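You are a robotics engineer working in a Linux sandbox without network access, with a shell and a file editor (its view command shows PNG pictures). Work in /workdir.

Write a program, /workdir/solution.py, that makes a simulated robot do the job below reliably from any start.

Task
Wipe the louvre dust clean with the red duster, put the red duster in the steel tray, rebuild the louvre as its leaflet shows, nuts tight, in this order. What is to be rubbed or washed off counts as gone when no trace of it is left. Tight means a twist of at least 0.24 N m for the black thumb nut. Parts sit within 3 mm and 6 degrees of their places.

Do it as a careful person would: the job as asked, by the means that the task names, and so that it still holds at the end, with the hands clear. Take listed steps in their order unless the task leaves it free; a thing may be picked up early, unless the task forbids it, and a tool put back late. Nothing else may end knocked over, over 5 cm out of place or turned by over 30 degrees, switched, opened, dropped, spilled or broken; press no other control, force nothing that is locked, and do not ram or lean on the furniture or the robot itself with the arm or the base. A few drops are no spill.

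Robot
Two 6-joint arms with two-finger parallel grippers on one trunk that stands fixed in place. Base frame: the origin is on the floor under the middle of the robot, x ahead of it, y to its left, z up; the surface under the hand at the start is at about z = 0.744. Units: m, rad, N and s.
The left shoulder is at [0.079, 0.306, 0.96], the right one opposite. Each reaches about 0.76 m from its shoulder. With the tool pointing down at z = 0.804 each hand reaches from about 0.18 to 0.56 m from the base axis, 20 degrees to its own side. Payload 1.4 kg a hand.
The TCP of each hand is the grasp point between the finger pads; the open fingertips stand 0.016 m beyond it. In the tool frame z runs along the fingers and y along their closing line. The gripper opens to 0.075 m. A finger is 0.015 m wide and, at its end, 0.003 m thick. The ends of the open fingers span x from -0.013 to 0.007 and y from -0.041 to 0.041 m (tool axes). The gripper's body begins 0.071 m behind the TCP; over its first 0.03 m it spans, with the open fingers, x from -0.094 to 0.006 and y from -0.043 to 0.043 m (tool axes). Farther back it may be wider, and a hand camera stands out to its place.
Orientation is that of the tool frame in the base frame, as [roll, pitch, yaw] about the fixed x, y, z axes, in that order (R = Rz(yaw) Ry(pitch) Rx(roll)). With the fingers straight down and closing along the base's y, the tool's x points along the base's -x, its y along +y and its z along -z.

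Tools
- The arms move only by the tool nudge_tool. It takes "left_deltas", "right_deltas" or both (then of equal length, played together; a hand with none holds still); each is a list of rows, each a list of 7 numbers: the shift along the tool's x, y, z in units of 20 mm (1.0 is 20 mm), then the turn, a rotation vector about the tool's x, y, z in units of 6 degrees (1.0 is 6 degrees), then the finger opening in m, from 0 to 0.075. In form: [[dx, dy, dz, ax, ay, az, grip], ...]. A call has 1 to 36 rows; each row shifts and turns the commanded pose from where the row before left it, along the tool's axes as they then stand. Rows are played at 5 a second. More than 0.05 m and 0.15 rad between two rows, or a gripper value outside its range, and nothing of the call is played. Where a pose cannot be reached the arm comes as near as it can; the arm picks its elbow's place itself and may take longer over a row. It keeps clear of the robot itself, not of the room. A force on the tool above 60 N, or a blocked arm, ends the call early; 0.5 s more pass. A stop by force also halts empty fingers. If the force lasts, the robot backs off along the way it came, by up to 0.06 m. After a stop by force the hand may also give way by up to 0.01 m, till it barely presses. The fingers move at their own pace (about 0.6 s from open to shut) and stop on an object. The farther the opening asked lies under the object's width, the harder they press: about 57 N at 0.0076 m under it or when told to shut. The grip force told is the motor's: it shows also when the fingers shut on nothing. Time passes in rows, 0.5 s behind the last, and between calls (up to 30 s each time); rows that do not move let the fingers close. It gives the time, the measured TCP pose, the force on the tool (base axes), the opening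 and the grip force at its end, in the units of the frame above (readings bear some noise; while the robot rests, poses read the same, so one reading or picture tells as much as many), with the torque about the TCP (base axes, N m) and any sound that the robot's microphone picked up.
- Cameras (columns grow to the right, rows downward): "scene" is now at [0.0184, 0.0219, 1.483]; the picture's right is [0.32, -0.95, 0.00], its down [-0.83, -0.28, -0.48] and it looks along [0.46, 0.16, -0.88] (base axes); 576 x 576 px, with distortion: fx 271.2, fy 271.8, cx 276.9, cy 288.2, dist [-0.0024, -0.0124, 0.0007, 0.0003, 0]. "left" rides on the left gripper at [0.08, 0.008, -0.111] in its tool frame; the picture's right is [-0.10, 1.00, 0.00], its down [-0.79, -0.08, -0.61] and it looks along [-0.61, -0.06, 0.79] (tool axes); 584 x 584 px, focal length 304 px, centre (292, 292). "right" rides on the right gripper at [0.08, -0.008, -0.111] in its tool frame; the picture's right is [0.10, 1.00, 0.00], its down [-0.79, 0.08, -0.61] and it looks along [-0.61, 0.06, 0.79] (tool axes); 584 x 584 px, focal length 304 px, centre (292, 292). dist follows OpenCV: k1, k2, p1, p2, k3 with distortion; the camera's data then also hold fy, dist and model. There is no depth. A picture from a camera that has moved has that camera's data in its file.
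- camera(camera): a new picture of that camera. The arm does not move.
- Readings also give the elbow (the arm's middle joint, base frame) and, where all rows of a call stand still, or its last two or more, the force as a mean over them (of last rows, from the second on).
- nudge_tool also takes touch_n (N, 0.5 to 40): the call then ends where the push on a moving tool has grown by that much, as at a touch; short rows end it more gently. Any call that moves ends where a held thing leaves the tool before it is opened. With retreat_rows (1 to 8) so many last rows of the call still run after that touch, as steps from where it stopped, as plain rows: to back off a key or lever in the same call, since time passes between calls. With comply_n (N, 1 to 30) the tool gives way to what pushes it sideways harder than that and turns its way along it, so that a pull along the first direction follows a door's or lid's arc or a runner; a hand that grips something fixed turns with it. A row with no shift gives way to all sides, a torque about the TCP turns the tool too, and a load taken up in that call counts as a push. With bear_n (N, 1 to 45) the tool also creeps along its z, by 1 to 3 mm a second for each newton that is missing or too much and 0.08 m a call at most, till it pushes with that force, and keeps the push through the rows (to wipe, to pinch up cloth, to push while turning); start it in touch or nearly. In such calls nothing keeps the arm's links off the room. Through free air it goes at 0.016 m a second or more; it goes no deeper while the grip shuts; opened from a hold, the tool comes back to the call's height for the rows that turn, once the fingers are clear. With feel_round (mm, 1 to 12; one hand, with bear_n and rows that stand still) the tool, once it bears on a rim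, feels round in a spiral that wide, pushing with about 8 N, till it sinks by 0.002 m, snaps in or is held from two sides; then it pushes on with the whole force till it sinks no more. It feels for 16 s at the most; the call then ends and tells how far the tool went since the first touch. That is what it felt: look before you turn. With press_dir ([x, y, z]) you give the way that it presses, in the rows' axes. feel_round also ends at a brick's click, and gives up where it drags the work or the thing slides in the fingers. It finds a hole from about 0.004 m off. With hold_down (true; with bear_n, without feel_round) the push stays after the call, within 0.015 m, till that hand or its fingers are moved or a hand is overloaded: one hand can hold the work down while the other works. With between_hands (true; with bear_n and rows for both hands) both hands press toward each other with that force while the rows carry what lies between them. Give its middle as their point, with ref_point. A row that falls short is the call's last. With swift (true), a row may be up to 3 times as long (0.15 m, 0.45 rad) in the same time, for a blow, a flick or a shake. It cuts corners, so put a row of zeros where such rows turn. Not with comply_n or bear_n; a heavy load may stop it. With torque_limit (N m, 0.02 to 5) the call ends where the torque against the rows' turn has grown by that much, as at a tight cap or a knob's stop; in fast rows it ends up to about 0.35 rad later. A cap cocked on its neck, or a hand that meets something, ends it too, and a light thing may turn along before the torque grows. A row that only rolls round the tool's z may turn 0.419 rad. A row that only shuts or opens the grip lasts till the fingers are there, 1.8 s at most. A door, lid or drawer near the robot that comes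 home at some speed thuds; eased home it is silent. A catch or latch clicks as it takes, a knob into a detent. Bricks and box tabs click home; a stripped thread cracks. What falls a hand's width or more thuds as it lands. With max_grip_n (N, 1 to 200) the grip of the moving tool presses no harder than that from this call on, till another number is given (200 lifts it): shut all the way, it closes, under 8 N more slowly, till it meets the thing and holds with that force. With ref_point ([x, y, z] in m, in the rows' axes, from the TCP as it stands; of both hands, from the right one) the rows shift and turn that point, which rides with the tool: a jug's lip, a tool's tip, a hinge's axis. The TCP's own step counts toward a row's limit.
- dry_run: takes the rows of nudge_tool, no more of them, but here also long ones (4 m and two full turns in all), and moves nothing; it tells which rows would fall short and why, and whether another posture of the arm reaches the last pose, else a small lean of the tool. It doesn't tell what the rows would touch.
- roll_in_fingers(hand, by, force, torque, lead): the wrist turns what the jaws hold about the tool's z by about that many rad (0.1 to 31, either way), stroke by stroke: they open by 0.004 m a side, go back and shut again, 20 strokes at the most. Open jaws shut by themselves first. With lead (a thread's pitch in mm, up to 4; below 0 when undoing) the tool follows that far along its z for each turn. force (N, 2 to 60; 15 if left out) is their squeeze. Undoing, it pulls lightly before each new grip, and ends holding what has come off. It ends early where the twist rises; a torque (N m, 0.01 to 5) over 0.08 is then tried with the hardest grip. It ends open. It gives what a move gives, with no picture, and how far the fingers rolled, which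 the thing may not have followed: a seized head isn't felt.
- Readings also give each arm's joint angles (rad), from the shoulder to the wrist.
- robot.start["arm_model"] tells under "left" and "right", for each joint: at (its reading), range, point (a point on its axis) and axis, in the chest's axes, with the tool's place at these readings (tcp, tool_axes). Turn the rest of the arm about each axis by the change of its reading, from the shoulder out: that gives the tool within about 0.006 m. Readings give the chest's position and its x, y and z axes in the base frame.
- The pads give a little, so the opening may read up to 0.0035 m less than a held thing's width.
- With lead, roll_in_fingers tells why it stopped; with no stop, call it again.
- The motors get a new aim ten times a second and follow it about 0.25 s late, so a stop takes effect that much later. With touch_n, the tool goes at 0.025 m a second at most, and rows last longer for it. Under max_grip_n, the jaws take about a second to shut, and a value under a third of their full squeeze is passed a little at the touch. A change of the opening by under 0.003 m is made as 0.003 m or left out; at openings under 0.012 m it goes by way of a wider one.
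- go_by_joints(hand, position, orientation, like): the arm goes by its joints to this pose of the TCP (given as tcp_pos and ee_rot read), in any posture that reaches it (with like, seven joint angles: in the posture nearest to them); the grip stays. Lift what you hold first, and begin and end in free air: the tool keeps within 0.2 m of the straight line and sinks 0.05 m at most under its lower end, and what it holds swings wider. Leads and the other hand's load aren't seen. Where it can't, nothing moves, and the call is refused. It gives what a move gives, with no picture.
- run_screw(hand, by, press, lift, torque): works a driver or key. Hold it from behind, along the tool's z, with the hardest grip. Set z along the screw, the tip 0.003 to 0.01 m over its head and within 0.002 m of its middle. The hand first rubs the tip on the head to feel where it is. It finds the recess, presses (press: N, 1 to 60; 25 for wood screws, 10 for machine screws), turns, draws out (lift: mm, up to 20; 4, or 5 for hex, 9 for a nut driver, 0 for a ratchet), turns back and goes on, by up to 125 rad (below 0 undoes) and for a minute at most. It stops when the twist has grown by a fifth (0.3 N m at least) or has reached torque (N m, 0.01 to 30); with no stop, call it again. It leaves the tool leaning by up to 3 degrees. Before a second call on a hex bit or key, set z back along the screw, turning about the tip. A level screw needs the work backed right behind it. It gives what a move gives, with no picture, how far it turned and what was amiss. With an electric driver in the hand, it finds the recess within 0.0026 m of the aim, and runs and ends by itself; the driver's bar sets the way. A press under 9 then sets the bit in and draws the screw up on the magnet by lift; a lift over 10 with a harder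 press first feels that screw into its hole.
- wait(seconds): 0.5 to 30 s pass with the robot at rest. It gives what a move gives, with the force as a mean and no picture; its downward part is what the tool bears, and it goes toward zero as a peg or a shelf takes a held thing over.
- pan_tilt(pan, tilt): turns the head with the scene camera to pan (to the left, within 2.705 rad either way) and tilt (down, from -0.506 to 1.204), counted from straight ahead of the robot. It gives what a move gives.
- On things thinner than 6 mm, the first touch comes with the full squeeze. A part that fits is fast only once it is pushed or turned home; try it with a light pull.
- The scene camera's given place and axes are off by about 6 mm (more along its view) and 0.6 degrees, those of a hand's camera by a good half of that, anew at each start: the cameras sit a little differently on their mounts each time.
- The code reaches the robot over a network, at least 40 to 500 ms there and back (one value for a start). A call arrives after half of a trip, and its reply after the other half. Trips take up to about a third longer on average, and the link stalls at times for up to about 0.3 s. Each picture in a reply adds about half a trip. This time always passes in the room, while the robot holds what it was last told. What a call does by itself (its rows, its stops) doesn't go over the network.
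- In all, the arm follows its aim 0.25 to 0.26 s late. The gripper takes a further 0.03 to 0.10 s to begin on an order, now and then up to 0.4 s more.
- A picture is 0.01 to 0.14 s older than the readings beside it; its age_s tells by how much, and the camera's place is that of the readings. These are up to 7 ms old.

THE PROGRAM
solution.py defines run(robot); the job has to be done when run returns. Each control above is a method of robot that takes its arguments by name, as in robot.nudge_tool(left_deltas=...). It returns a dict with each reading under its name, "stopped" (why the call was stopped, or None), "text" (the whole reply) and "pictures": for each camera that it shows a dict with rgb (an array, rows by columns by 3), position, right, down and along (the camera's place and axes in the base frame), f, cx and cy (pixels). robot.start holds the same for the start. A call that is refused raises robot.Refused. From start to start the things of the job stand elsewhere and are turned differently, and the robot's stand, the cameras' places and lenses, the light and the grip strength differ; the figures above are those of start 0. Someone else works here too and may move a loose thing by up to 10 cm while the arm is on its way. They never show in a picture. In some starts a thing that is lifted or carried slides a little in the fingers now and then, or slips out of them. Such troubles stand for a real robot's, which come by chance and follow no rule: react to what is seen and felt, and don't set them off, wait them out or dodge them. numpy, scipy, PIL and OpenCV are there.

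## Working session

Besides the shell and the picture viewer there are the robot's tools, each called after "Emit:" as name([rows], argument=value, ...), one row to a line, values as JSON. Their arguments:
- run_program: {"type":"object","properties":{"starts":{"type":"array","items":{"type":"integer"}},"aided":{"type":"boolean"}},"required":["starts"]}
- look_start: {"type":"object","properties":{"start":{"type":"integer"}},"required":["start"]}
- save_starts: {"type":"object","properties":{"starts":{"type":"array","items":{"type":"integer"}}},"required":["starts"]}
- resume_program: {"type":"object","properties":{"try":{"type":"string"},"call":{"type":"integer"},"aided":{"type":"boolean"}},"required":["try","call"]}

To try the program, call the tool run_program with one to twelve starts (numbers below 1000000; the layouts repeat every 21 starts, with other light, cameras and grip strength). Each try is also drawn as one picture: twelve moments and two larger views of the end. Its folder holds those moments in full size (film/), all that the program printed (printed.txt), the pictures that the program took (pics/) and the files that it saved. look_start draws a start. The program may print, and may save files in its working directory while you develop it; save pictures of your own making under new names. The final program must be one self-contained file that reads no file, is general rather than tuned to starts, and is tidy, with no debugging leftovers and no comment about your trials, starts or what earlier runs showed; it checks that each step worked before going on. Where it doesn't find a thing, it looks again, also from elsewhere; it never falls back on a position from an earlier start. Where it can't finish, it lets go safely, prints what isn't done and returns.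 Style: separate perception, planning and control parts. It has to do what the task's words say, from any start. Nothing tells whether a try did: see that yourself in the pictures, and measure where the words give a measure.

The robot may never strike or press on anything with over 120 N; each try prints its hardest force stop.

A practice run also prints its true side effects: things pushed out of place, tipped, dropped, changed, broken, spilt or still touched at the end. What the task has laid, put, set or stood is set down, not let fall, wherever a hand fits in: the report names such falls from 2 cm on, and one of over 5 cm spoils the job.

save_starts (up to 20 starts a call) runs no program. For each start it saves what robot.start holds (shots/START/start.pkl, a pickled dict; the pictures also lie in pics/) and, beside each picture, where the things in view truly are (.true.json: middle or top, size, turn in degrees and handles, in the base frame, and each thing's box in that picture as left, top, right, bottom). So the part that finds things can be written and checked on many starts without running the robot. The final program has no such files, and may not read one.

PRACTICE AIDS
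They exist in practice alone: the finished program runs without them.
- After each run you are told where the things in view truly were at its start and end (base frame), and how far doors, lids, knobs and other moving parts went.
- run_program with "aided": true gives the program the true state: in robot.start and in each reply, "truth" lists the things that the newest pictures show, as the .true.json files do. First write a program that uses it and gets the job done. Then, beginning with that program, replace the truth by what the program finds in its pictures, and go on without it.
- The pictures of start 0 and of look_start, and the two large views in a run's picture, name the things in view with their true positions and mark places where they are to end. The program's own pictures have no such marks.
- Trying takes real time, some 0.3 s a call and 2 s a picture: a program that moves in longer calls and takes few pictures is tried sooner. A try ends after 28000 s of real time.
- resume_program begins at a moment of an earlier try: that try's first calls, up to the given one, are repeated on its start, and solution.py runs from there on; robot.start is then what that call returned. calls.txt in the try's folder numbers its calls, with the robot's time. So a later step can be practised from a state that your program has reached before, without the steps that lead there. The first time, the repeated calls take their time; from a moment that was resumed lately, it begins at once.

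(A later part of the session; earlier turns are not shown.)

Emit:
save_starts(starts=[2121,2122,2123,2124,2125,2126,2127,2128,2129,2130,2131,2132,2133,2134,2135,2136,2137,2138,2139,2140])

```text
shots/2121: start.pkl, pics/000_scene.true.json, pics/000_right.true.json, pics/000_left.true.json
shots/2122: start.pkl, pics/000_scene.true.json, pics/000_right.true.json, pics/000_left.true.json
shots/2123: start.pkl, pics/000_scene.true.json, pics/000_right.true.json, pics/000_left.true.json
shots/2124: start.pkl, pics/000_scene.true.json, pics/000_right.true.json, pics/000_left.true.json
shots/2125: start.pkl, pics/000_scene.true.json, pics/000_right.true.json, pics/000_left.true.json
shots/2126: start.pkl, pics/000_scene.true.json, pics/000_right.true.json, pics/000_left.true.json
shots/2127: start.pkl, pics/000_scene.true.json, pics/000_right.true.json, pics/000_left.true.json
shots/2128: start.pkl, pics/000_scene.true.json, pics/000_right.true.json, pics/000_left.true.json
shots/2129: start.pkl, pics/000_scene.true.json, pics/000_right.true.json, pics/000_left.true.json
shots/2130: start.pkl, pics/000_scene.true.json, pics/000_right.true.json, pics/000_left.true.json
shots/2131: start.pkl, pics/000_scene.true.json, pics/000_right.true.json, pics/000_left.true.json
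shots/2132: start.pkl, pics/000_scene.true.json, pics/000_right.true.json, pics/000_left.true.json
shots/2133: start.pkl, pics/000_scene.true.json, pics/000_right.true.json, pics/000_left.true.json
shots/2134: start.pkl, pics/000_scene.true.json, pics/000_right.true.json, pics/000_left.true.json
shots/2135: start.pkl, pics/000_scene.true.json, pics/000_right.true.json, pics/000_left.true.json
shots/2136: start.pkl, pics/000_scene.true.json, pics/000_right.true.json, pics/000_left.true.json
shots/2137: start.pkl, pics/000_scene.true.json, pics/000_right.true.json, pics/000_left.true.json
shots/2138: start.pkl, pics/000_scene.true.json, pics/000_right.true.json, pics/000_left.true.json
shots/2139: start.pkl, pics/000_scene.true.json, pics/000_right.true.json, pics/000_left.true.json
shots/2140: start.pkl, pics/000_scene.true.json, pics/000_right.true.json, pics/000_left.true.json
```

Emit:
save_starts(starts=[2142,2143,2144,2145,2146,2147,2148,2149,2150,2151,2152,2153,2154,2155,2156,2157,2158,2159,2160,2161])

```text
shots/2142: start.pkl, pics/000_scene.true.json, pics/000_right.true.json, pics/000_left.true.json
shots/2143: start.pkl, pics/000_scene.true.json, pics/000_right.true.json, pics/000_left.true.json
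shots/2144: start.pkl, pics/000_scene.true.json, pics/000_right.true.json, pics/000_left.true.json
shots/2145: start.pkl, pics/000_scene.true.json, pics/000_right.true.json, pics/000_left.true.json
shots/2146: start.pkl, pics/000_scene.true.json, pics/000_right.true.json, pics/000_left.true.json
shots/2147: start.pkl, pics/000_scene.true.json, pics/000_right.true.json, pics/000_left.true.json
shots/2148: start.pkl, pics/000_scene.true.json, pics/000_right.true.json, pics/000_left.true.json
shots/2149: start.pkl, pics/000_scene.true.json, pics/000_right.true.json, pics/000_left.true.json
shots/2150: start.pkl, pics/000_scene.true.json, pics/000_right.true.json, pics/000_left.true.json
shots/2151: start.pkl, pics/000_scene.true.json, pics/000_right.true.json, pics/000_left.true.json
shots/2152: start.pkl, pics/000_scene.true.json, pics/000_right.true.json, pics/000_left.true.json
shots/2153: start.pkl, pics/000_scene.true.json, pics/000_right.true.json, pics/000_left.true.json
shots/2154: start.pkl, pics/000_scene.true.json, pics/000_right.true.json, pics/000_left.true.json
shots/2155: start.pkl, pics/000_scene.true.json, pics/000_right.true.json, pics/000_left.true.json
shots/2156: start.pkl, pics/000_scene.true.json, pics/000_right.true.json, pics/000_left.true.json
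shots/2157: start.pkl, pics/000_scene.true.json, pics/000_right.true.json, pics/000_left.true.json
shots/2158: start.pkl, pics/000_scene.true.json, pics/000_right.true.json, pics/000_left.true.json
shots/2159: start.pkl, pics/000_scene.true.json, pics/000_right.true.json, pics/000_left.true.json
shots/2160: start.pkl, pics/000_scene.true.json, pics/000_right.true.json, pics/000_left.true.json
shots/2161: start.pkl, pics/000_scene.true.json, pics/000_right.true.json, pics/000_left.true.json
```

```bash
cd /workdir/dev && cat > t31.py <<'E'
"""table hue per run"""
from dv import *
P=np.stack(grid(np.arange(-0.15,0.25,0.01),span(0.6,0.01),[TABLE]),-1)
for f in sorted(glob.glob('/workdir/keep/02[02367]*')):
    run=f.split('/')[-1];d=data(run);H=[]
    for r in d['pics'][::7]:
        p=getpic(run,r);Q=P[p.shows(P,FRAME_BLOCKS)]
        if len(Q)<50: continue
        h=p.read(hue_of(p),p.project(Q));g=h[:,0]-h[:,1];k=(h[:,0]>0)&(h[:,1]<0.03)
        if k.sum()<20: continue
        H.append(np.r_[np.median(h[k],0),np.percentile(h[k,0],10),np.percentile(h[k,1],90),k.mean()])
    H=np.array(H)*100;print(run[-2:],np.median(H,0).round().astype(int),int(H[:,0].min()),int(H[:,1].max()),end=' | ')
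E
python t31.py | sed 's/  */ /g'
```

```text
t1 [ 12 -14 9 -10 72] 8 -7 | 10 [ 16 -20 11 -14 72] 14 -16 | 12 [ 15 -22 9 -16 62] 8 -12 | 13 [ 17 -13 13 -9 77] 15 -10 | t2 [ 18 -17 13 -13 67] 14 -15 | t3 [ 9 -25 6 -19 71] 6 -19 | t4 [ 20 -14 12 -10 79] 17 -9 | t5 [ 15 -16 11 -12 72] 14 -14 | t6 [ 22 -21 13 -16 75] 19 -16 | t7 [ 19 -23 9 -17 72] 14 -16 | t8 [ 16 -19 11 -15 65] 12 -15 | t9 [ 22 -25 17 -19 78] 19 -19 | 14 [ 17 -22 12 -16 72] 15 -19 | 15 [18 -9 13 -5 71] 13 -4 | 16 [ 21 -23 16 -16 67] 18 -16 | 17 [ 16 -23 10 -18 70] 11 -20 | 18 [ 14 -13 9 -9 69] 6 -7 | 24 [ 11 -19 8 -15 71] 7 -15 | 25 [ 19 -19 10 -13 66] 14 -14 | 26 [ 12 -18 7 -14 67] 8 -14 | 27 [ 21 -16 14 -12 76] 15 -10 | 28 [ 26 -20 16 -11 71] 20 -12 | 30 [ 15 -22 11 -17 74] 11 -19 | 31 [ 12 -20 6 -16 62] 7 -12 | 42 [15 -8 11 -4 74] 12 -6 | 43 [ 25 -18 17 -13 64] 21 -13 | 44 [ 16 -18 13 -14 69] 14 -15 | 45 [ 14 -27 9 -22 68] 10 -23 | 50 [ 13 -20 9 -15 70] 12 -15 | 51 [ 15 -21 10 -17 74] 13 -18 | 52 [ 12 -16 9 -13 71] 6 -9 | 53 [ 17 -15 14 -11 68] 15 -11 | 56 [ 23 -21 16 -16 72] 20 -17 | 57 [ 13 -17 8 -13 68] 11 -12 | 60 [ 11 -21 7 -17 63] 8 -16 | 61 [ 22 -13 17 -9 69] 15 -5 | 63 [ 20 -17 16 -12 72] 19 -15 | 64 [ 22 -14 16 -8 75] 19 -11 | 65 [ 15 -31 11 -24 73] 13 -29 | 67 [ 15 -18 12 -13 72] 14 -15 | 68 [23 -9 17 -6 72] 19 -6 | 69 [ 18 -16 14 -10 74] 14 -11 | 70 [19 -9 15 -5 70] 18 -6 | 72 [ 22 -14 18 -9 76] 19 -13 | 74 [ 14 -17 10 -13 73] 13 -14 | 78 [ 14 -14 9 -10 65] 12 -12 | 79 [17 -7 13 -4 77] 14 -6 | 80 [ 15 -19 10 -14 69] 13 -18 | 46 [ 23 -32 15 -24 72] 19 -24 | 47 [13 -7 10 -4 71] 10 -4 | 48 [ 22 -10 16 -6 81] 16 -2 | 49 [ 17 -12 12 -9 73] 16 -11 | 54 [ 14 -26 11 -20 70] 12 -21 | 58 [17 -8 12 -5 75] 13 -6 | 59 [ 12 -23 8 -16 63] 7 -14 | 76 [ 15 -22 10 -18 78] 11 -17 | 84 [ 17 -27 10 -22 62] 10 -16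 | 97 [ 12 -24 7 -17 67] 9 -18 | 
```

```bash
cd /workdir/dev && cp -r ../src ../src_027 && cat > t32.py <<'E'
"""t32 tag parts [runs]: rerun searches on all stock pictures; hits / misses / extras against the room's lists -> /tmp/tag.pkl"""
from dv import *
import re,multiprocessing as mp
cv2.setNumThreads(1)
WANT=eval('['+sys.argv[2]+']')
def one(run):
    d=data(run);step='';jobs={};out=[]
    for l in open(f'/workdir/runs/{run}/log.txt'):
        m=re.match(r'\[(\d+)\] (.*)',l)
        if not m: continue
        if 'CHECKPOINT' in l: step=l
        if m[2].startswith('stock'):
            jobs[int(m[1])]=[TRAY,STRIP,VANE,BAR,NUT] if 'finding' in step else [TRAY] if 'tray' in step else [NUT] if 'nut' in step or 'opening' in step else [P for P in(VANE,BAR,STRIP) if P.name in step]
    pics=d['pics']
    for i,r in enumerate(pics):
        parts=[P for P in jobs.get(r['n'],[]) if P in WANT]
        if not parts: continue
        p=getpic(run,r);nxt=pics[min(i+1,len(pics)-1)]
        for P in parts:
            room=room_at(d,r if r['things'] else nxt)
            if not r['things']: room.things=[t for t in room.things if list(Job.STOCK).index(t.part)<list(Job.STOCK).index(P)]
            view=p.without(room.all_but(P))
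            area=room.table if len(jobs[r['n']])>1 or r['cam']=='scene' else room.area_round(place_of(r['tool']),0.13+P.size[0]/2)
            found=[place_of(t.place) for t in things_in(view,P,area)]
            ever=[place_of(T) for q in pics for n,T,f in q['things'] if n==P.name and not f]
            out.append((run,r['n'],r['cam'],P.name,found,[sum(norm(x-e)<0.012 for e in ever) for x in found]))
    return out
runs=[f.split('/')[-1] for f in sorted(glob.glob('/workdir/keep/'+(sys.argv[3] if len(sys.argv)>3 else '02[2-9]*'))) if '026_' not in f]
with mp.Pool(2) as pool: R=sum(pool.map(one,runs,1),[])
pickle.dump(R,open(f'/tmp/{sys.argv[1]}.pkl','wb'))
E
cat > t33.py <<'E'
"""t33 old new: differences"""
import pickle,sys,numpy as np,collections
A,B=[{r[:4]:r[4:] for r in pickle.load(open(f'/tmp/{t}.pkl','rb'))} for t in sys.argv[1:3]]
C=collections.Counter();L=collections.defaultdict(list)
for k in B:
    if k not in A: continue
    kind=(k[3][-4:],'scene' if k[2]=='scene' else 'hand')
    for s,X,Y in(('-',A[k],B[k]),('+',B[k],A[k])):
        for x,n in zip(*X):
            if not any(np.linalg.norm(x-y)<0.015 for y in Y[0]): L[kind+(s,'known' if n>3 else 'odd')].append(f"{k[0][1:3]}_{k[0][9:]}:{k[1]}({x[0]*1000:.0f},{x[1]*1000:.0f})")
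            elif s=='+': C[kind]+=1
print(dict(C))
for k in sorted(L): print(k,len(L[k]),*L[k][:0 if k[2:]==('+','known') else int(sys.argv[3]) if len(sys.argv)>3 else 10])
E
time timeout 570 python t32.py old NUT,TRAY
```

```text
real	1m5.602s
user	2m1.881s
sys	0m1.260s
```

```bash
cd /workdir/dev && (timeout 570 python t32.py old2 VANE,BAR,STRIP; python - <<'E'
from ed import *
sub('30',('''            self.tones[name] = TONES[name](*cv2.split(self.rgb))
        return self.tones[name]

    def colour(self, name):
        if "colours" not in self.tones:
            self.tones["colours"] = colours_of(self)
        return self.tones["colours"][name]
''','''            self.tones.update({name: TONES[name](*cv2.split(self.rgb))} if name in TONES else colours_of(self))
        return self.tones[name]
'''),
('''    "off table": lambda r, g, b: -60 * soft(np.log((g + 6) / (np.maximum(r, b) + 6)), 0.0, 0.1),
''',''),
('self.colour(colour)','self.tone(colour)'),
('''def colours_of(picture):''','''def hue_of(picture):
    return np.dstack([picture.tone("green over red"), picture.tone("blue over green")])


def greenness(picture):
    """How much each pixel has of the hue that the table shows in this picture; grey and other hues have none."""
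    hue, points = hue_of(picture), np.stack(grid(np.arange(-0.15, 0.28, 0.01), span(0.6, 0.01), [TABLE]), -1)
    samples = picture.read(hue, picture.project(points))[picture.shows(points, FRAME_BLOCKS)]
    samples = np.vstack([samples[(samples[:, 0] > 0.02) & (samples[:, 1] < 0.02)], np.tile((0.17, -0.17), (10, 1))])
    own = np.median(samples, 0).astype(np.float32)
    return (hue @ own - np.abs(hue[..., 0] * own[1] - hue[..., 1] * own[0])) / (own @ own)


def colours_of(picture):'''),
('''    table = soft(np.minimum(green_red, -blue_green), 0.04, 0.1)
''','''    green = greenness(picture)
    table = soft(green, 0.22, 0.55)
'''),
('''    return {"table": table, "red": red, "blue": blue, "steel": steel, "beige": steel * (1 - wood) * soft(light, 0.7, 2.0),
            "black": soft(-light - 0.25 * table, -0.85, -0.55) * (1 - red) * (1 - 0.6 * blue) * (1 - 0.6 * wood),
''','''    black = soft(-light - 0.25 * table, -0.85, -0.55) * (1 - red) * (1 - 0.6 * blue) * (1 - 0.6 * wood)
    gleaming = 0.7 * (1 - table) * soft(-np.hypot(green_red, blue_green), -0.14, -0.09) * soft(-light, -1.25, -1.0)
    return {"table": table, "off table": -60 * soft(green, 0, 0.55), "red": red, "blue": blue, "steel": steel,
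            "beige": steel * (1 - wood) * soft(light, 0.7, 2.0), "black": np.maximum(black, gleaming),
'''))
sub('50',('picture.colour(','picture.tone('),('''def hue_of(picture):
    return np.dstack([picture.tone("green over red"), picture.tone("blue over green")])


''',''),
('''        if view.seen[floor].mean() > 0.6 and np.median''','''        if view.seen[floor].sum() * view.step ** 2 > 0.22 * TRAY.size[:2].prod() and np.median'''))
E
timeout 570 python t32.py new NUT,TRAY; python t33.py old new 14)
```

```text
Still running in the background as job /tmp/bash_jobs.1000/5406dfe3e5b8 (pid 8622).
```

```bash
cd /workdir/dev && cat t11.py | head -30; cat why.py
```

```text
from dv import *
class R: Refused=Exception
def world(i):
    s=shot(i);r=R();r.start=s;c=Workplace(r);p=c.scene_picture(s);F=true_frame(s['truth']);Fi=inv(F)
    for t in s['truth']:
        k={'washed vane':(VANE,-0.0025),'tie bar':(BAR,TABLE+0.016),'trim strip':(STRIP,TABLE+0.018),'black thumb nut':(NUT,TABLE+0.013),'steel tray':(TRAY,TABLE+0.022)}.get(t['name'])
        if k:
            T=Fi@flat_pose(*(t.get('centre') or t['top']),(t.get('yaw',0)+90*(k[0] in(VANE,TRAY)))*DEG);T[2,3]=k[1];c.room.things.append(Thing(k[0],T))
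        if t['name']=='red duster':
            P=np.stack(grid(span(.06,.004),span(.06,.004),[0]),-1);P=P[norm(P)<.06];c.room.things.append(Cloth(P+apply(Fi,[t['centre']])[0],.06-norm(P)))
    return c
if __name__=='__main__':
  for i in eval(sys.argv[1]):
    c=world(i);room=c.room;w=Wiper(c);t0=time.time();f=lambda x:'-' if np.isinf(x) else f'{x:.1f}'
    out=[' '.join(['/'.join(f(x) for x in(Pinch(room,a,room.all_of(DUSTER)[0]).cost,leaning(room,a,w.stroke_ends())[1],*[leaning(room,a,[place_of(t.place)])[1] for t in room.all_of(TRAY)])) for a in c.arms])]
    room.things.remove(room.all_of(DUSTER)[0])
    for st in Job(None).steps[4:]:
        part,goal=(NUT,st[2]) if st[1]=='screw_on' else st[2:];th=room.all_of(part)
        if part is NUT: continue
        if part is VANE: th=sorted(th,key=lambda t:-t.place[1,3])[:1]
        o='?'
        if th: g=best_grasp(room,c.arms,th,[goal]);o=g.arm.name[0]+f(g.cost)+('' if np.isfinite(g.cost) else '(%s)'%f(best_grasp(room,c.arms,th,stopovers(room,c.arms,part,[goal]) or [goal]).cost));room.things.remove(g.thing);stand=g.thing.stand
        t=Thing(part,goal);t.stand=stand if th else [];t.fitted=True;room.things.append(t)
        if part is NUT: u=min((Turning(room,a,t) for a in c.arms),key=lambda u:u.cost);o+=':'+u.arm.name[0]+f(u.cost)
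        part is VANE and o[-1]!='-' or out.append(('|' if part is BAR else '')+o)
    print(i,*out,flush=True)
"""why.py run n PART: why no grasp"""
from dv import *
A=sys.argv
for run,n,P in zip(A[1::3],A[2::3],A[3::3]):
  j=state(run,n);room=j.room;P=eval(P);print(run,'table',room.table,'roots',[(place_of(a.calibration.root)*1000).round() for a in j.workplace.arms],'yaw',round(yaw_of(j.workplace.base)/DEG))
  for t in sorted(room.all_of(P),key=lambda t:-t.place[1,3])[:2]:
    print(' thing',(place_of(t.place)*1000).round(),round(yaw_of(t.place)/DEG));g=GRIPS[P]
    for arm in j.workplace.arms:
        tools=np.concatenate([((t.place@g.turns)[:,None]@g.holds(r)).reshape(-1,4,4) for r in g.rolls]);c=arm.calibration
        sl=c.kinematics.slack(c.rough_joints(np.stack([tools,raised(tools,HOVER)]))).min(0);W=[t]+room.idle_arm
        cl=np.array([room.clearance(raised(tools,h),g.opening,W,table=False) for h in(0,HOVER)]);ok=sl>.03
        if not ok.any(): print('  ',arm.name,'unreachable',sl.max().round(2));continue
        b=np.where(ok,cl.min(0),-9).argmax();T=raised(tools[b],HOVER*cl[:,b].argmin());f,bo=Hand.skin(g.opening);pts=apply(T,np.vstack([f,bo]))
        bl=min(room.blocks(W),key=lambda B:B.distance(pts).min())
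        print('  ',arm.name,ok.sum(),'best gap',(cl[:,b]*1000).round(1),'slack',sl[b].round(2),'at',(place_of(tools[b])*1000).round(),'dist',norm((place_of(T)-place_of(c.root))[:2]).round(3),'block',(place_of(bl.middle)*1000).round(),(bl.half*2000).round(),(np.vstack([f,bo])[bl.distance(pts).argmin()]*1000).round())
```

```bash
cat /tmp/bash_jobs.1000/5406dfe3e5b8/std*; ls -la /tmp/*.pkl
```

```text
{('tray', 'scene'): 66, (' nut', 'scene'): 201, (' nut', 'hand'): 394, ('tray', 'hand'): 3}
(' nut', 'hand', '+', 'known') 16
(' nut', 'hand', '+', 'odd') 7 22_15:734(-87,171) 22_15:751(154,164) 22_15:757(-88,170) 22_15:774(155,162) 22_24:677(219,351) 27_47:19(41,-40) 27_47:29(41,-42)
(' nut', 'hand', '-', 'known') 1 22_26:17(202,193)
(' nut', 'hand', '-', 'odd') 8 22_14:17(-98,452) 22_26:17(181,204) 23_42:19(-86,267) 23_50:442(51,163) 23_51:486(147,165) 27_76:744(11,169) 27_76:794(152,163) 27_76:817(153,164)
(' nut', 'scene', '+', 'known') 1
(' nut', 'scene', '+', 'odd') 4 22_15:5(8,64) 22_15:776(22,-620) 27_47:5(41,-40) 27_76:727(442,-616)
(' nut', 'scene', '-', 'odd') 2 22_15:776(406,-618) 22_15:777(406,-619)
('tray', 'hand', '+', 'odd') 1 27_47:29(8,-428)
('tray', 'hand', '-', 'known') 1 27_47:29(548,600)
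('tray', 'hand', '-', 'odd') 7 22_25:30(552,-572) 22_26:17(-68,588) 23_42:19(0,40) 23_44:17(552,520) 23_50:17(556,544) 23_51:17(-40,612) 23_53:19(552,-288)
('tray', 'scene', '+', 'known') 2
('tray', 'scene', '+', 'odd') 1 27_47:5(8,-424)
('tray', 'scene', '-', 'known') 1 27_59:48(32,-460)
('tray', 'scene', '-', 'odd') 1 22_17:48(32,-456)
-rw-r--r-- 1 agent agent 112211 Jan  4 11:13 /tmp/R.pkl
-rw-r--r-- 1 agent agent  69924 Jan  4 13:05 /tmp/new.pkl
-rw-r--r-- 1 agent agent  69073 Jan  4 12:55 /tmp/old.pkl
-rw-r--r-- 1 agent agent 131960 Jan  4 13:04 /tmp/old2.pkl
```

```bash
cd /workdir/dev && (nohup python t32.py new2 VANE,BAR,STRIP >/tmp/n2.log 2>&1 &) ; sleep 5; cat > why.py <<'E'
"""why.py run n PART [goal expr]: why no grasp"""
from dv import *
A=sys.argv
def tell(room,arm,place,t,opening):
    g=GRIPS[t.part];tools=np.concatenate([((place@g.turns)[:,None]@g.holds(*w)).reshape(-1,4,4) for w in g.ways]);c=arm.calibration
    q=c.rough_joints(np.stack([tools,raised(tools,HOVER)]));sl=c.kinematics.slack(q).min(0);W=[t]+room.idle_arm
    cl=np.array([room.clearance(raised(tools,h),opening,W,table=False) for h in(0,HOVER)]);ok=sl>.03
    if not ok.any(): print('  ',arm.name,'unreachable',sl.max().round(2),norm((place_of(place)-place_of(c.root))[:2]).round(3));return
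    b=np.where(ok,cl.min(0),-9).argmax();T=raised(tools[b],HOVER*cl[:,b].argmin());f,bo=Hand.skin(opening);S=np.vstack([f,bo,[Kinematics.TOOL_TO_WRIST,(-.044,0,-.24)]]);pts=apply(T,S);m=np.r_[np.zeros(len(S)-2),.045,.045]
    bl=min(room.blocks(W),key=lambda B:(B.distance(pts)-m).min())
    print('  ',arm.name,ok.sum(),'best gap',(cl[:,b]*1000).round(1),'slack',sl[b].round(2),'at',(place_of(tools[b])*1000).round(),'dist',norm((place_of(T)-place_of(c.root))[:2]).round(3),'block',(place_of(bl.middle)*1000).round(),(bl.half*2000).round(),(S[(bl.distance(pts)-m).argmin()]*1000).round())
if __name__=='__main__':
  for run,n,P,G in zip(A[1::4],A[2::4],A[3::4],A[4::4]):
    j=state(run,n);room=j.room;P=eval(P);print(run,'roots',[(place_of(a.calibration.root)*1000).round() for a in j.workplace.arms],'yaw',round(yaw_of(j.workplace.base)/DEG))
    for t in sorted(room.all_of(P),key=lambda t:-t.place[1,3])[:2]+[Thing(P,eval(G))]:
        print(' thing',(place_of(t.place)*1000).round(),round(yaw_of(t.place)/DEG))
        for arm in j.workplace.arms: tell(room,arm,t.place,t,GRIPS[P].opening)
E
python why.py 027_start49 297 VANE 'pose([0,SLOTS[7],0])' 027_start54 559 NUT 'Job.NUT_GOALS[1]' 027_start59 684 NUT 'Job.NUT_GOALS[1]'
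```

```text
027_start49 roots [array([-204.,  318.,  185.]), array([-344., -265.,  184.])] yaw -13
 thing [  0. -84.   0.] 0
   left 58 best gap [ 8.9 40.8] slack 0.36 at [-27. -84.  -3.] dist 0.44 block [  0. -56. -13.] [168.   4.  26.] [ 6. 17. -2.]
   right 44 best gap [ 8.9 40.8] slack 0.27 at [-27. -84.  -3.] dist 0.365 block [  0. -56. -13.] [168.   4.  26.] [ 6. 17. -2.]
027_start54 roots [array([-361.,  328.,  192.]), array([-475., -261.,  194.])] yaw -11
 thing [-80. 540. -23.] 15
   left 168 best gap [27.9 27.9] slack 0.71 at [-78. 534. -17.] dist 0.349 block [-43. 472. -29.] [16. 60. 15.] [  6. -18. -11.]
   right unreachable -2.56 0.893
 thing [104. 526. -23.] 0
   left 115 best gap [20.9 24.7] slack 0.36 at [104. 523. -17.] dist 0.504 block [ 57. 469. -32.] [200.  60.   8.] [ 6. 23.  3.]
   right unreachable -3.4 0.977
 thing [  88. -148.   19.] 0
   left unreachable -0.04 0.654
   right 23 best gap [ 2.  49.9] slack 0.25 at [  83. -153.   25.] dist 0.569 block [88.  0.  3.] [326.  29.   6.] [ 6. 18. 16.]
027_start59 roots [array([-370.,  350.,  179.]), array([-362., -250.,  177.])] yaw 1
 thing [ 83. 545. -22.] 0
   left 138 best gap [30.6 30.6] slack 0.7 at [ 83. 539. -17.] dist 0.492 block [   0. 1311.  500.] [4000. 1378. 3000.] [-94. -52. -71.]
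   right unreachable -2.74 0.912
 thing [216. 267. -23.] 0
   left 20 best gap [40.9 64. ] slack 0.36 at [211. 270. -17.] dist 0.586 block [232. 191. -29.] [23. 23. 13.] [-15. -21.   6.]
   right unreachable -1.39 0.776
 thing [  88. -148.   19.] 0
   left unreachable -0.38 0.677
   right 150 best gap [ 3.7 50.2] slack 0.25 at [  88. -148.   26.] dist 0.461 block [88.  0.  3.] [326.  29.   6.] [-1. 18. 18.]
```

```bash
cd /workdir/dev && cat > /tmp/a.py <<'E'
from why import *
j=state('027_start49',297);room=j.room
for run,n in(('027_start49',297),):
  for v in(.312,.286):
    t=Thing(VANE,flat_pose(-.045,v,-.0025,3*DEG))
    for arm in j.workplace.arms: tell(room,arm,t.place,t,.022)
arm=j.workplace.arms[0];c=arm.calibration;g=GRIPS[VANE]
for off in(28,15,0,-15,-30,-45):
  o=[]
  for turn in g.turns:
   for tilt in(-25,-20,-15,-10,0,10,20):
    g.offsets,g.tilts=np.array([off*MM]),np.array([tilt*DEG]);T=t.place@turn@g.holds();TT=np.concatenate([T,raised(T,HOVER)])
    o.append('%d:%.2f/%.0f/%.0f'%(tilt,c.kinematics.slack(c.rough_joints(TT)).min(),1000*room.clearance(TT,.022,[t]+room.idle_arm).min(),1000*norm((place_of(T)-place_of(c.root))[0,:2])))
  print(off,*[x for x in o if ':-' not in x])
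for f in glob.glob('/workdir/keep/0*_start*'):
    if int(f.split('start')[1])%21==7:
        n=max(int(s.split('state')[1][:-4]) for s in glob.glob(f+'/state*'))
        try: print(f[-11:],(place_of(state(f.split('/')[-1],n).workplace.arms[0].calibration.root)*1000).round())
        except Exception as e: print(f[-11:],'x')
E
PYTHONPATH=. python /tmp/a.py
```

```text
Traceback (most recent call last):
  File "/tmp/a.py", line 1, in <module>
    from why import *
  File "/workdir/dev/why.py", line 2, in <module>
    from dv import *
  File "/workdir/dev/dv.py", line 3, in <module>
    from lib import *
  File "/workdir/dev/lib.py", line 9, in <module>
    import cv2
ModuleNotFoundError: No module named 'cv2'
```

```bash
cd /workdir/dev && python - < /tmp/a.py
```

```text
   left 28 best gap [-5.9 23.9] slack 0.47 at [-72. 311.  -6.] dist 0.133 block [-297.   32.   81.] [240. 830.  50.] [ 97.  22. -98.]
   right unreachable -0.72 0.65
   left 28 best gap [-5.9 29.8] slack 0.48 at [-72. 285.  -6.] dist 0.137 block [-297.   32.   81.] [240. 830.  50.] [ 97.  22. -98.]
   right unreachable -0.48 0.627
28 -25:0.60/6/140 -20:0.64/5/139 -15:0.56/0/138 -10:0.48/-6/137 0:0.32/-21/135 10:0.17/-24/133 20:0.01/-28/132
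15 -25:0.58/6/152 -20:0.64/5/151 -15:0.62/0/150 -10:0.53/-6/149 0:0.37/-21/148 10:0.21/-24/146 20:0.05/-29/144
0 -25:0.55/6/167 -20:0.62/6/166 -15:0.68/0/165 -10:0.60/-6/164 0:0.43/-21/162 10:0.27/-24/160 20:0.10/-29/158
-15 -25:0.53/6/181 -20:0.60/6/180 -15:0.67/6/179 -10:0.66/-6/178 0:0.49/-21/177 10:0.32/-24/175 20:0.15/-29/173
-30 -25:0.50/2/196 -20:0.58/4/195 -15:0.65/5/194 -10:0.73/6/193 0:0.55/-11/191 10:0.38/-23/189 20:0.21/-29/188
-45 -25:0.47/-3/210 -20:0.55/-1/210 -15:0.63/-0/209 -10:0.71/1/208 0:0.62/-1/206 10:0.44/-23/204 20:0.26/-29/202
027_start49 [-204.  318.  185.]
/020_start7 [-207.  312.  176.]
022_start28 [-211.  324.  187.]
026_start70 [-209.  307.  189.]
```

```bash
cd /workdir/dev && cat > t34.py <<'E'
"""nut positions by layout"""
from dv import *
import collections
L=collections.defaultdict(list)
for f in sorted(glob.glob('/workdir/keep/02*')):
    run=f.split('/')[-1];d=pickle.load(open(f+'/data.pkl','rb'));lay=int(run.split('start')[1])%21
    first=min([int(l[1:l.index(']')]) for l in open(f+'/log.txt') if '] grasp' in l]+[999])
    for r in d['pics']:
        if r['n']<=first: L[lay]+=[place_of(T)[:2] for n,T,_ in r['things'] if n==NUT.name]
for f in glob.glob('/workdir/shots/*'):
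    s=shot(int(f.split('/')[-1]));F=true_frame(s['truth'])
    if F is not None: L[int(f.split('/')[-1])%21]+=[apply(inv(F),[t['centre']])[0,:2] for t in s['truth'] if 'nut' in t['name']]*5
N={}
for lay in sorted(L):
    P=np.array(L[lay]);o=[]
    while len(P):
        k=(norm(P[:,None]-P)<.014);b=k.sum(1).argmax();o.append((np.median(P[k[b]],0),k[b].sum()));P=P[~k[b]]
    N[lay]=[p for p,n in o[:4]];print(lay,*[f'({p[0]*1000:.0f},{p[1]*1000:.0f}){n}' for p,n in o])
pickle.dump(N,open('nuts.pkl','wb'))
E
python t34.py
```

```text
0 (22,77)48 (252,8)31 (176,233)31 (121,230)31
1 (-18,-26)54 (9,48)36 (239,241)34 (253,40)34
2 (113,500)51 (-65,520)31 (219,222)31 (171,190)31
3 (181,287)59 (-14,-12)39 (235,356)39 (6,41)36
4 (-107,175)92 (131,228)72 (139,569)72 (182,176)66
5 (165,288)82 (-0,26)50 (196,191)49 (41,-41)34 (109,383)13
6 (-28,61)69 (-63,436)49 (256,34)49 (19,9)45
7 (147,322)93 (-3,3)74 (195,151)73 (175,86)42 (491,-618)7
8 (-29,-28)44 (134,302)24 (218,192)24 (16,53)22
9 (18,-103)66 (181,267)50 (119,260)50 (186,194)50
10 (14,20)63 (-50,-23)46 (161,284)46 (112,220)46
11 (-10,12)40 (206,94)22 (73,509)22 (186,185)22
12 (-4,-31)62 (105,526)42 (256,274)42 (-28,54)40
13 (106,550)79 (167,260)69 (-123,176)59 (379,242)38 (499,-618)21
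14 (-5,81)45 (253,-54)25 (-9,-56)23 (-32,538)19 (-85,453)7
15 (169,512)68 (-38,503)48 (181,238)48 (8,64)24 (24,-12)8
16 (242,183)55 (202,122)35 (-32,121)32 (-7,16)29
17 (-15,67)54 (232,191)37 (216,267)37 (83,545)37
18 (-39,28)58 (203,203)38 (180,261)38 (-35,80)36
19 (168,276)34 (-8,2)14 (242,257)14 (2,75)13
```

```bash
cd /workdir/dev && python - <<'E'
from ed import *
sub('65',('np.arange(-10, 41, 5)','np.arange(-20, 41, 5)'),('offsets=(28, 15, 0, -15)','offsets=(28, 15, 0, -15, -30)'),
('''        places = [pose(spot + NUT.size[2] * UP) for spot in free_spots(room, [arm.calibration for arm in arms], 0.035, most=6)]
''','''        spots = np.array([(-0.129, v, TABLE) for v in (-0.06, 0, 0.06)])
        spots = [*spots[room.distance(spots[:, None], room.low_blocks()) > 0.025]]
        places = [pose(spot + NUT.size[2] * UP) for spot in spots + free_spots(room, [arm.calibration for arm in arms], 0.035, most=6)]
'''))
E
cat > t35.py <<'E'
"""t35 glob [jitter seed]: plan the whole job with each run's calibration"""
from dv import *
import multiprocessing as mp
NUTS=pickle.load(open('nuts.pkl','rb'))
def world(run,seed=0):
    ns=sorted(int(s.split('state')[1][:-4]) for s in glob.glob(f'/workdir/runs/{run}/state*'))
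    j=state(run,ns[1]);last=state(run,ns[-1]);rng=np.random.default_rng([seed,int(run.split('start')[1])])
    for a,b in zip(j.workplace.arms,last.workplace.arms):
        a.calibration=b.calibration;a.calibration.rest*=0
        if seed: a.calibration.values[3:12]+=rng.normal(size=9)*np.r_[.006,.006,.006,0,.01,.01,.03,.03,.03]
    j.room.things=[t for t in j.room.things if t.part is not NUT]+[Thing(NUT,pose([*p,TABLE+.013])) for p in NUTS[int(run.split('start')[1])%21]]
    return j
def move(j,things,goals):
    o=''
    for _ in range(6):
        try: p,direct=j.fitter.plan(things,goals)
        except Trouble: return o+'FAIL',None
        t=p.thing;things=[t]
        if isinstance(p,Drag): t.place=shifted(t.place,.8*p.way);o+='d';continue
        j.room.bare_stands+=[(t.part,b) for b in t.stand];t.stand=[];t.place=p.goal
        if direct: return o+('%.0f'%p.cost if p.cost>4.5 else ''),t
        o+='s'+('%.0f'%p.cost if p.cost>6 else '')+','
    return o+'LOOP',None
def one(run):
    j=world(run,int(sys.argv[2]) if len(sys.argv)>2 else 0);room=j.room;arms=j.workplace.arms;room.bare_stands=[];out=[]
    if not room.all_of(TRAY): return run+' notray'
    c=[min(leaning(room,a,P)[1] for a in arms) for P in(j.wiper.stroke_ends(),[place_of(room.all_of(TRAY)[0].place)])]
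    if max(c)>4: out.append(f'lean{np.round(c)}')
    room.things.remove(room.all_of(DUSTER)[0]);arm=j.workplace.nearest_arm(np.zeros(3))
    for n in room.all_of(NUT):
        if (np.abs(place_of(n.place)[:2])<(.085,.135)).all():
            o,_=move(j,[n],[pose(s+.013*UP) for s in free_spots(room,[arm.calibration],.05) or free_spots(room,[arm.calibration],.03)]);o and out.append('o:'+o)
    for st in Job(None).steps[4:]:
        if st[1]=='gather_nuts':
            for n in [n for n in room.all_of(NUT) if is_out_of_reach(room,arms,n)]:
                S=rake_strokes(room,n,lambda nut:best_grasp(room,arms,[nut],[nut.place]).cost<2);g=S and best_grasp(room,arms,room.all_of(STRIP),[p for p,_ in S])
                out.append(f'rake{len(S)}:{g and round(g.cost)  if g and np.isfinite(g.cost) else "-"}');n.place=shifted(n.place,S[0][1]*.8) if S else n.place
            continue
        part,goal=(NUT,st[2]) if st[1]=='screw_on' else st[2:];th=room.all_of(part)
        if part is VANE: th=sorted(th,key=lambda t:-t.place[1,3])[:1]
        o,t=move(j,th,[goal]) if th else ('',None)
        if t: room.things.remove(t)
        t=Thing(part,goal,True);room.things.append(t)
        if part is NUT: u=min(Turning(room,a,t).cost for a in arms);o+='T%.0f'%u if u>3.5 else ''
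        w=st[0].split();o and out.append((w[-2][0]+w[-1][0])+':'+o)
    return '%d/%s '%(int(run.split('start')[1])%21,run.split('start')[1])+' '.join(out)
if __name__=='__main__':
    runs=sorted([f.split('/')[-1] for f in glob.glob('/workdir/keep/'+sys.argv[1])],key=lambda r:int(r.split('start')[1])%21)
    with mp.Pool(2) as pool:
        for l in pool.imap(one,runs): print(l,flush=True)
E
cd ..; ./lg 027_start46 298 345 | cut -c1-230; ./lg 027_start46 440 462 | cut -c1-230
```

```text
298  seen [0 2.1]
298 sits True ['true' ([1.6 -110.6 -14.0] 0)]
298 == fitting the tie bar t 526.9 real 814
301 stock bar(210-59) [1 1 2 0 1 4]
301 grasp right 3.24 [224 -130.2 -14.5] yaw 104.1 tilt 9.5 roll -18.0 -> [-3.3 -72.4 13.1] yaw 90.0 tilt 9.5 roll -18.0 |[1.1 0 3.9] 1.0 |[0.8 0 3.9] 0.0
306  MOVED bar [237 -139] by [3 1 3] 20
306 fingers 0.0092 51.9
311 held fit 37/54/164 [0 -0.1 0 -0.1 0 0.1] ['true' ([0.4 -104.7 20.0] 1)] mine [-0.8 -19.1 19.6 89.9]
313  poise [0 0 0 -1.8] |[1.1 -1.1 7.6] 8.1
314 comb 4.0 |[0.8 -1.8 5.5] 6.7
317 in True bar [0.7 -0.1 2.7] |[0.2 0 6.4] 4.4 |[0.1 -0.2 6.9] 3.7
328  seen [2 2.7]
328 sits False ['true' ([1.5 -84.2 4.0] 3)]
328 TROUBLE the tie bar is not seen down in its seat
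334  seen [2.2 2.4]
334 sits False ['true' ([1.5 -84.2 4.0] 3)]
337 grasp right 1.59 [0.1 -75.5 18.7] yaw 90.1 tilt -2.6 roll -0.2 -> [0 -70.5 13] yaw 90.0 tilt -0.0 roll 0.0 |[-0.3 -0.5 -0.8] 0.7
341 fingers 0.0092 52.1

440 held fit 31/42/164 [0 0 0 -0.4 0 -0] ['true' ([-0.9 -92.8 15.0] 0)] mine [-1.5 -16.9 17.2 89.9]
449  poise [0.1 -0.5 0.7 -2.3] |[0.1 0.9 10.3] 8.6
450 comb 4.0 |[0.5 -2.5 9.8] 5.9
453 comb 7.0 |[0.6 -3.4 10.4] 5.2
457 in False bar [-7.2 -3.1 7.3]
457 TROUBLE the tie bar does not go into its seat |[-1 -0.6 -0.9] -1.2
462 held fit 45/54/164 [0 -0.2 0 0.1 0 -0.1] ['true' ([0.5 -89.4 16.0] 1)] mine [-0.4 -38.1 17.7 90.1]
```

```bash
cd /workdir/dev && grep "bar(" ../runs/027_start46/log.txt | grep -o "^.[0-9]*\|bar([^)]*)" | tr '\n' ' '; python t15.py 0,0,584,400 0.85 3 027_start46 5,301,311,325,328,337
```

```text
[5 bar(210,-62) [301 bar(210,-59) 
```

View /workdir/v/a.png

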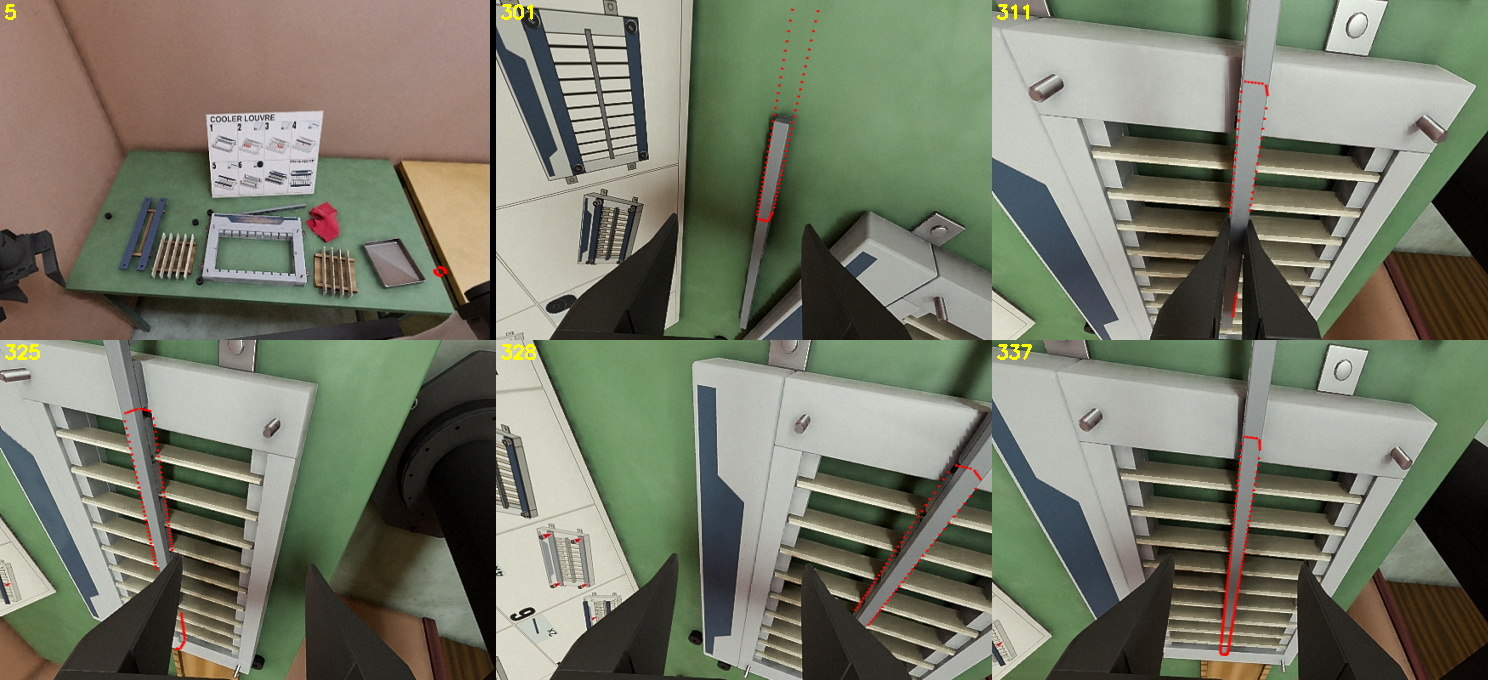

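```bash
cd /workdir; ./lg 027_start59 412 500 | grep -v TROUBLE | cut -c1-200 | head -42; ./lg 027_start84 362 425 | grep -v TROUBLE | cut -c1-200 | head -24;  ./lg 027_start84 520 577 | cut -c1-200 | head -24
```

```text
412  seen [0.4 0.5]
412 sits True ['true' ([88.5 0.4 2.0] 0)]
412 == fitting trim strip 2 t 647.4 real 832
415 stock strip(33459) [1 1 1 0 0 4]
415 grasp left 1.49 [-40.2 458.1 -5.3] yaw 0.5 tilt 5.0 roll 0.0 -> [-87.5 73.5 14.8] yaw -90.0 tilt 5.0 roll 0.0 |[-1.4 -0.7 -1.5] 0.6
419 fingers 0.0281 50.2
421  SLID strip [-7 0 -0] tilt 1 h 57
424 held fit 72/82/220 [0 -0.1 0 0 0 -0.1] ['true' ([-87.6 6 26.0] 1)] mine [-89 2.9 30.3 -89.8]
434  poise [0.1 -2 2.4 -4.4] |[-1.8 2.3 4.4] 4.5
435 in True rip [-2.5 -1.9 15.1] |[-2.7 1.8 18.3] 9.5
444 swung False fit 38/92/220 [-0.1 -7.4 -0.9 0 1.3 0.5]
449 held fit 73/84/220 [0 -0.1 0 0 0 0] ['true' ([-90.6 4 29.0] 1)] mine [-90.6 1.5 30.5 -90.2]
460  poise [0 -2.7 3.4 -4.2] |[-2.1 2.4 3.5] 3.6
461 in True rip [-2.6 -2.3 14.6]
462  SLID strip [0 0 4] tilt 0 h 20 |[-2.8 2.3 16.8] 9.2
470 swung False fit 29/86/220 [0 -6.3 -1.1 0 0.6 0.4]
475 held fit 53/72/208 [0 -0.1 0 0.1 -0.1 0.1] ['true' ([-43.5 0.6 24.0] 1)] mine [-43.7 -1 25.3 -90.4] |[-1.9 0.4 -1] 3.3
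482 grasp left 1.76 [-42.2 77.7 15.8] yaw -90.1 tilt 20.2 roll -0.0 -> [-87.5 76.2 14.1] yaw -90.0 tilt 20.0 roll 0.0 |[-0.6 0 -1.3] 0.3
486 fingers 0.0281 50.3
491 held fit 99/108/220 [0 0 0.1 0.1 0 -0.3] ['true' ([-90.6 6 24.0] 1)] mine [-90.6 1.9 26.8 -89.5]

362  seen [-0.1 0]
362 sits True ['true' ([88.1 1.2 3.0] 0)]
362 == fitting trim strip 2 t 547.4 real 681
365 stock strip(111483) [1 1 1 0 0 4]
365 grasp left 3.65 [34.3 469.4 -6.5] yaw 10.4 tilt 30.0 roll 0.0 -> [-87.5 77.9 13.9] yaw -90.0 tilt 30.0 roll 0.0 |[-1.1 -0.6 -0] 0.9
369 fingers 0.0281 56.7
371  SLID strip [5 -1 3] tilt 1 h 56
374 held fit 164/183/220 [0 0.1 0 0.2 -0.1 -0.5] ['true' ([-87.2 -0.3 30.0] 0)] mine [-88.5 -1.6 31.3 -89.9]
390  poise [0 0.1 -2.8 -6.4] |[0.7 -1.4 -4] 0.6
391 in True rip [1 0.3 7.3]
392  SLID strip [2 0 7] tilt 4 h 8 |[1.2 -1.7 3.4] 10.1
398 swung False fit 151/182/220 [-0.1 -2.1 3 0.7 1 -0.1]
399  SLID strip [-1 1 -3] tilt 1 h 52 |[3.9 -0.5 -3.3] -1.4
403 held fit 161/185/220 [0 -0.4 0.1 0.1 0.2 0.8] ['true' ([-89.1 -0.6 36.0] 2)] mine [-90.5 -0.9 36.5 -90.5]
415  poise [0 -0.6 -0.1 -0.6] |[0.4 1.1 7.1] 5.4
416 comb 4.0 |[9 -5.1 11.2] 0.7
419 comb 7.0 |[9.1 -4.6 11.2] 1.1 |[8.5 -5.7 10.3] -1.3 |[10.7 -4.4 11.3] -0.4

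521 held fit 45/64/220 [0 -0.3 0 0.1 0 0.1] ['true' ([-85.5 -5.2 32.0] 1)] mine [-87.5 -1.5 32.5 90]
529  poise [0.1 -2 -2.6 -4.1] |[-1.8 -2.3 7.9] 7.5
530 comb 4.0 |[0.7 0.1 -2.7] -2.2
533 in True rip [2.2 0.7 7.3] |[-1 1.6 3.5] 1.4
536 swung True fit 43/71/220 [0 -1.1 0.1 0.3 0.1 0.7]
537  SLID strip [1 0 -5] tilt 0 h 9
544  seen False
544 sits False ['true' ([-87 -1.3 3.0] 0)]
544 TROUBLE the trim strip is not seen down in its seat
550  seen False
550 sits False ['true' ([-87 -1.3 3.0] 0)]
552 stock [1 1 0 0 0 4]
554 stock [1 1 0 0 0 4]
556 stock [1 1 0 0 0 4]
558 stock [1 1 0 0 0 4]
561 stock [1 1 0 0 0 4]
564 stock [1 1 0 0 0 4]
566 stock [1 1 0 0 0 4]
569 stock [1 1 0 0 0 4]
571 stock [1 1 0 0 0 4]
571 TROUBLE no trim strip is to be found
577  seen [-0.9 0.6]
577 sits True ['true' ([-87 -1.3 3.0] 0)]
```

```bash
cd /workdir/dev; cat /tmp/n2.log; ls /tmp/new2.pkl; python t15.py 0,0,584,400 0.85 3 027_start59 424,438,444 027_start84 398,541,544; python - <<'E'
from dv import *
for run,ns in(('027_start59',(424,444)),('027_start84',(374,398))):
    j=state(run,{'9':412,'4':362}[run[-1]]);a=j.workplace.arms[0]
    for r in data(run)['pics']:
        if r['n'] in ns: print(a.calibration.joints(r['tool']),a.lag*1000,place_of(a.calibration.root))
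E
grep -h " poise" ../keep/02[237]*/log.txt | python -c "
import sys,numpy as np
A=np.array([[float(x) for x in l.split('[')[2].strip(']\n').split()] for l in sys.stdin]);e=np.hypot(A[:,1],A[:,2]);print(len(A),np.percentile(e,[50,80,90,95,99]),np.percentile(A[:,3],[1,5,50,95]))"
```

```text
[ 0.83  0.64  1.6   0.82  1.5  -0.73] [ 5.   16.4   7.44  5.24  9.5   8.  ] [-0.37  0.35  0.18]
[ 0.84  0.65  1.62  0.79  1.52 -0.73] [ 5.   16.4   7.44  5.24  9.5   8.  ] [-0.37  0.35  0.18]
[-0.29  0.25  2.23  0.89  1.12 -2.01] [ 4.29 14.87  6.05  4.97  8.5   5.33] [-0.35  0.02  0.17]
[-0.28  0.32  2.26  0.76  1.12 -1.95] [ 4.29 14.87  6.05  4.97  8.5   5.33] [-0.35  0.02  0.17]
532 [0.87732986 1.45602198 2.26516318 2.92086708 4.09883799] [-6.138 -3.3   -1.1    0.3  ]ls: cannot access '/tmp/new2.pkl': No such file or directory
```

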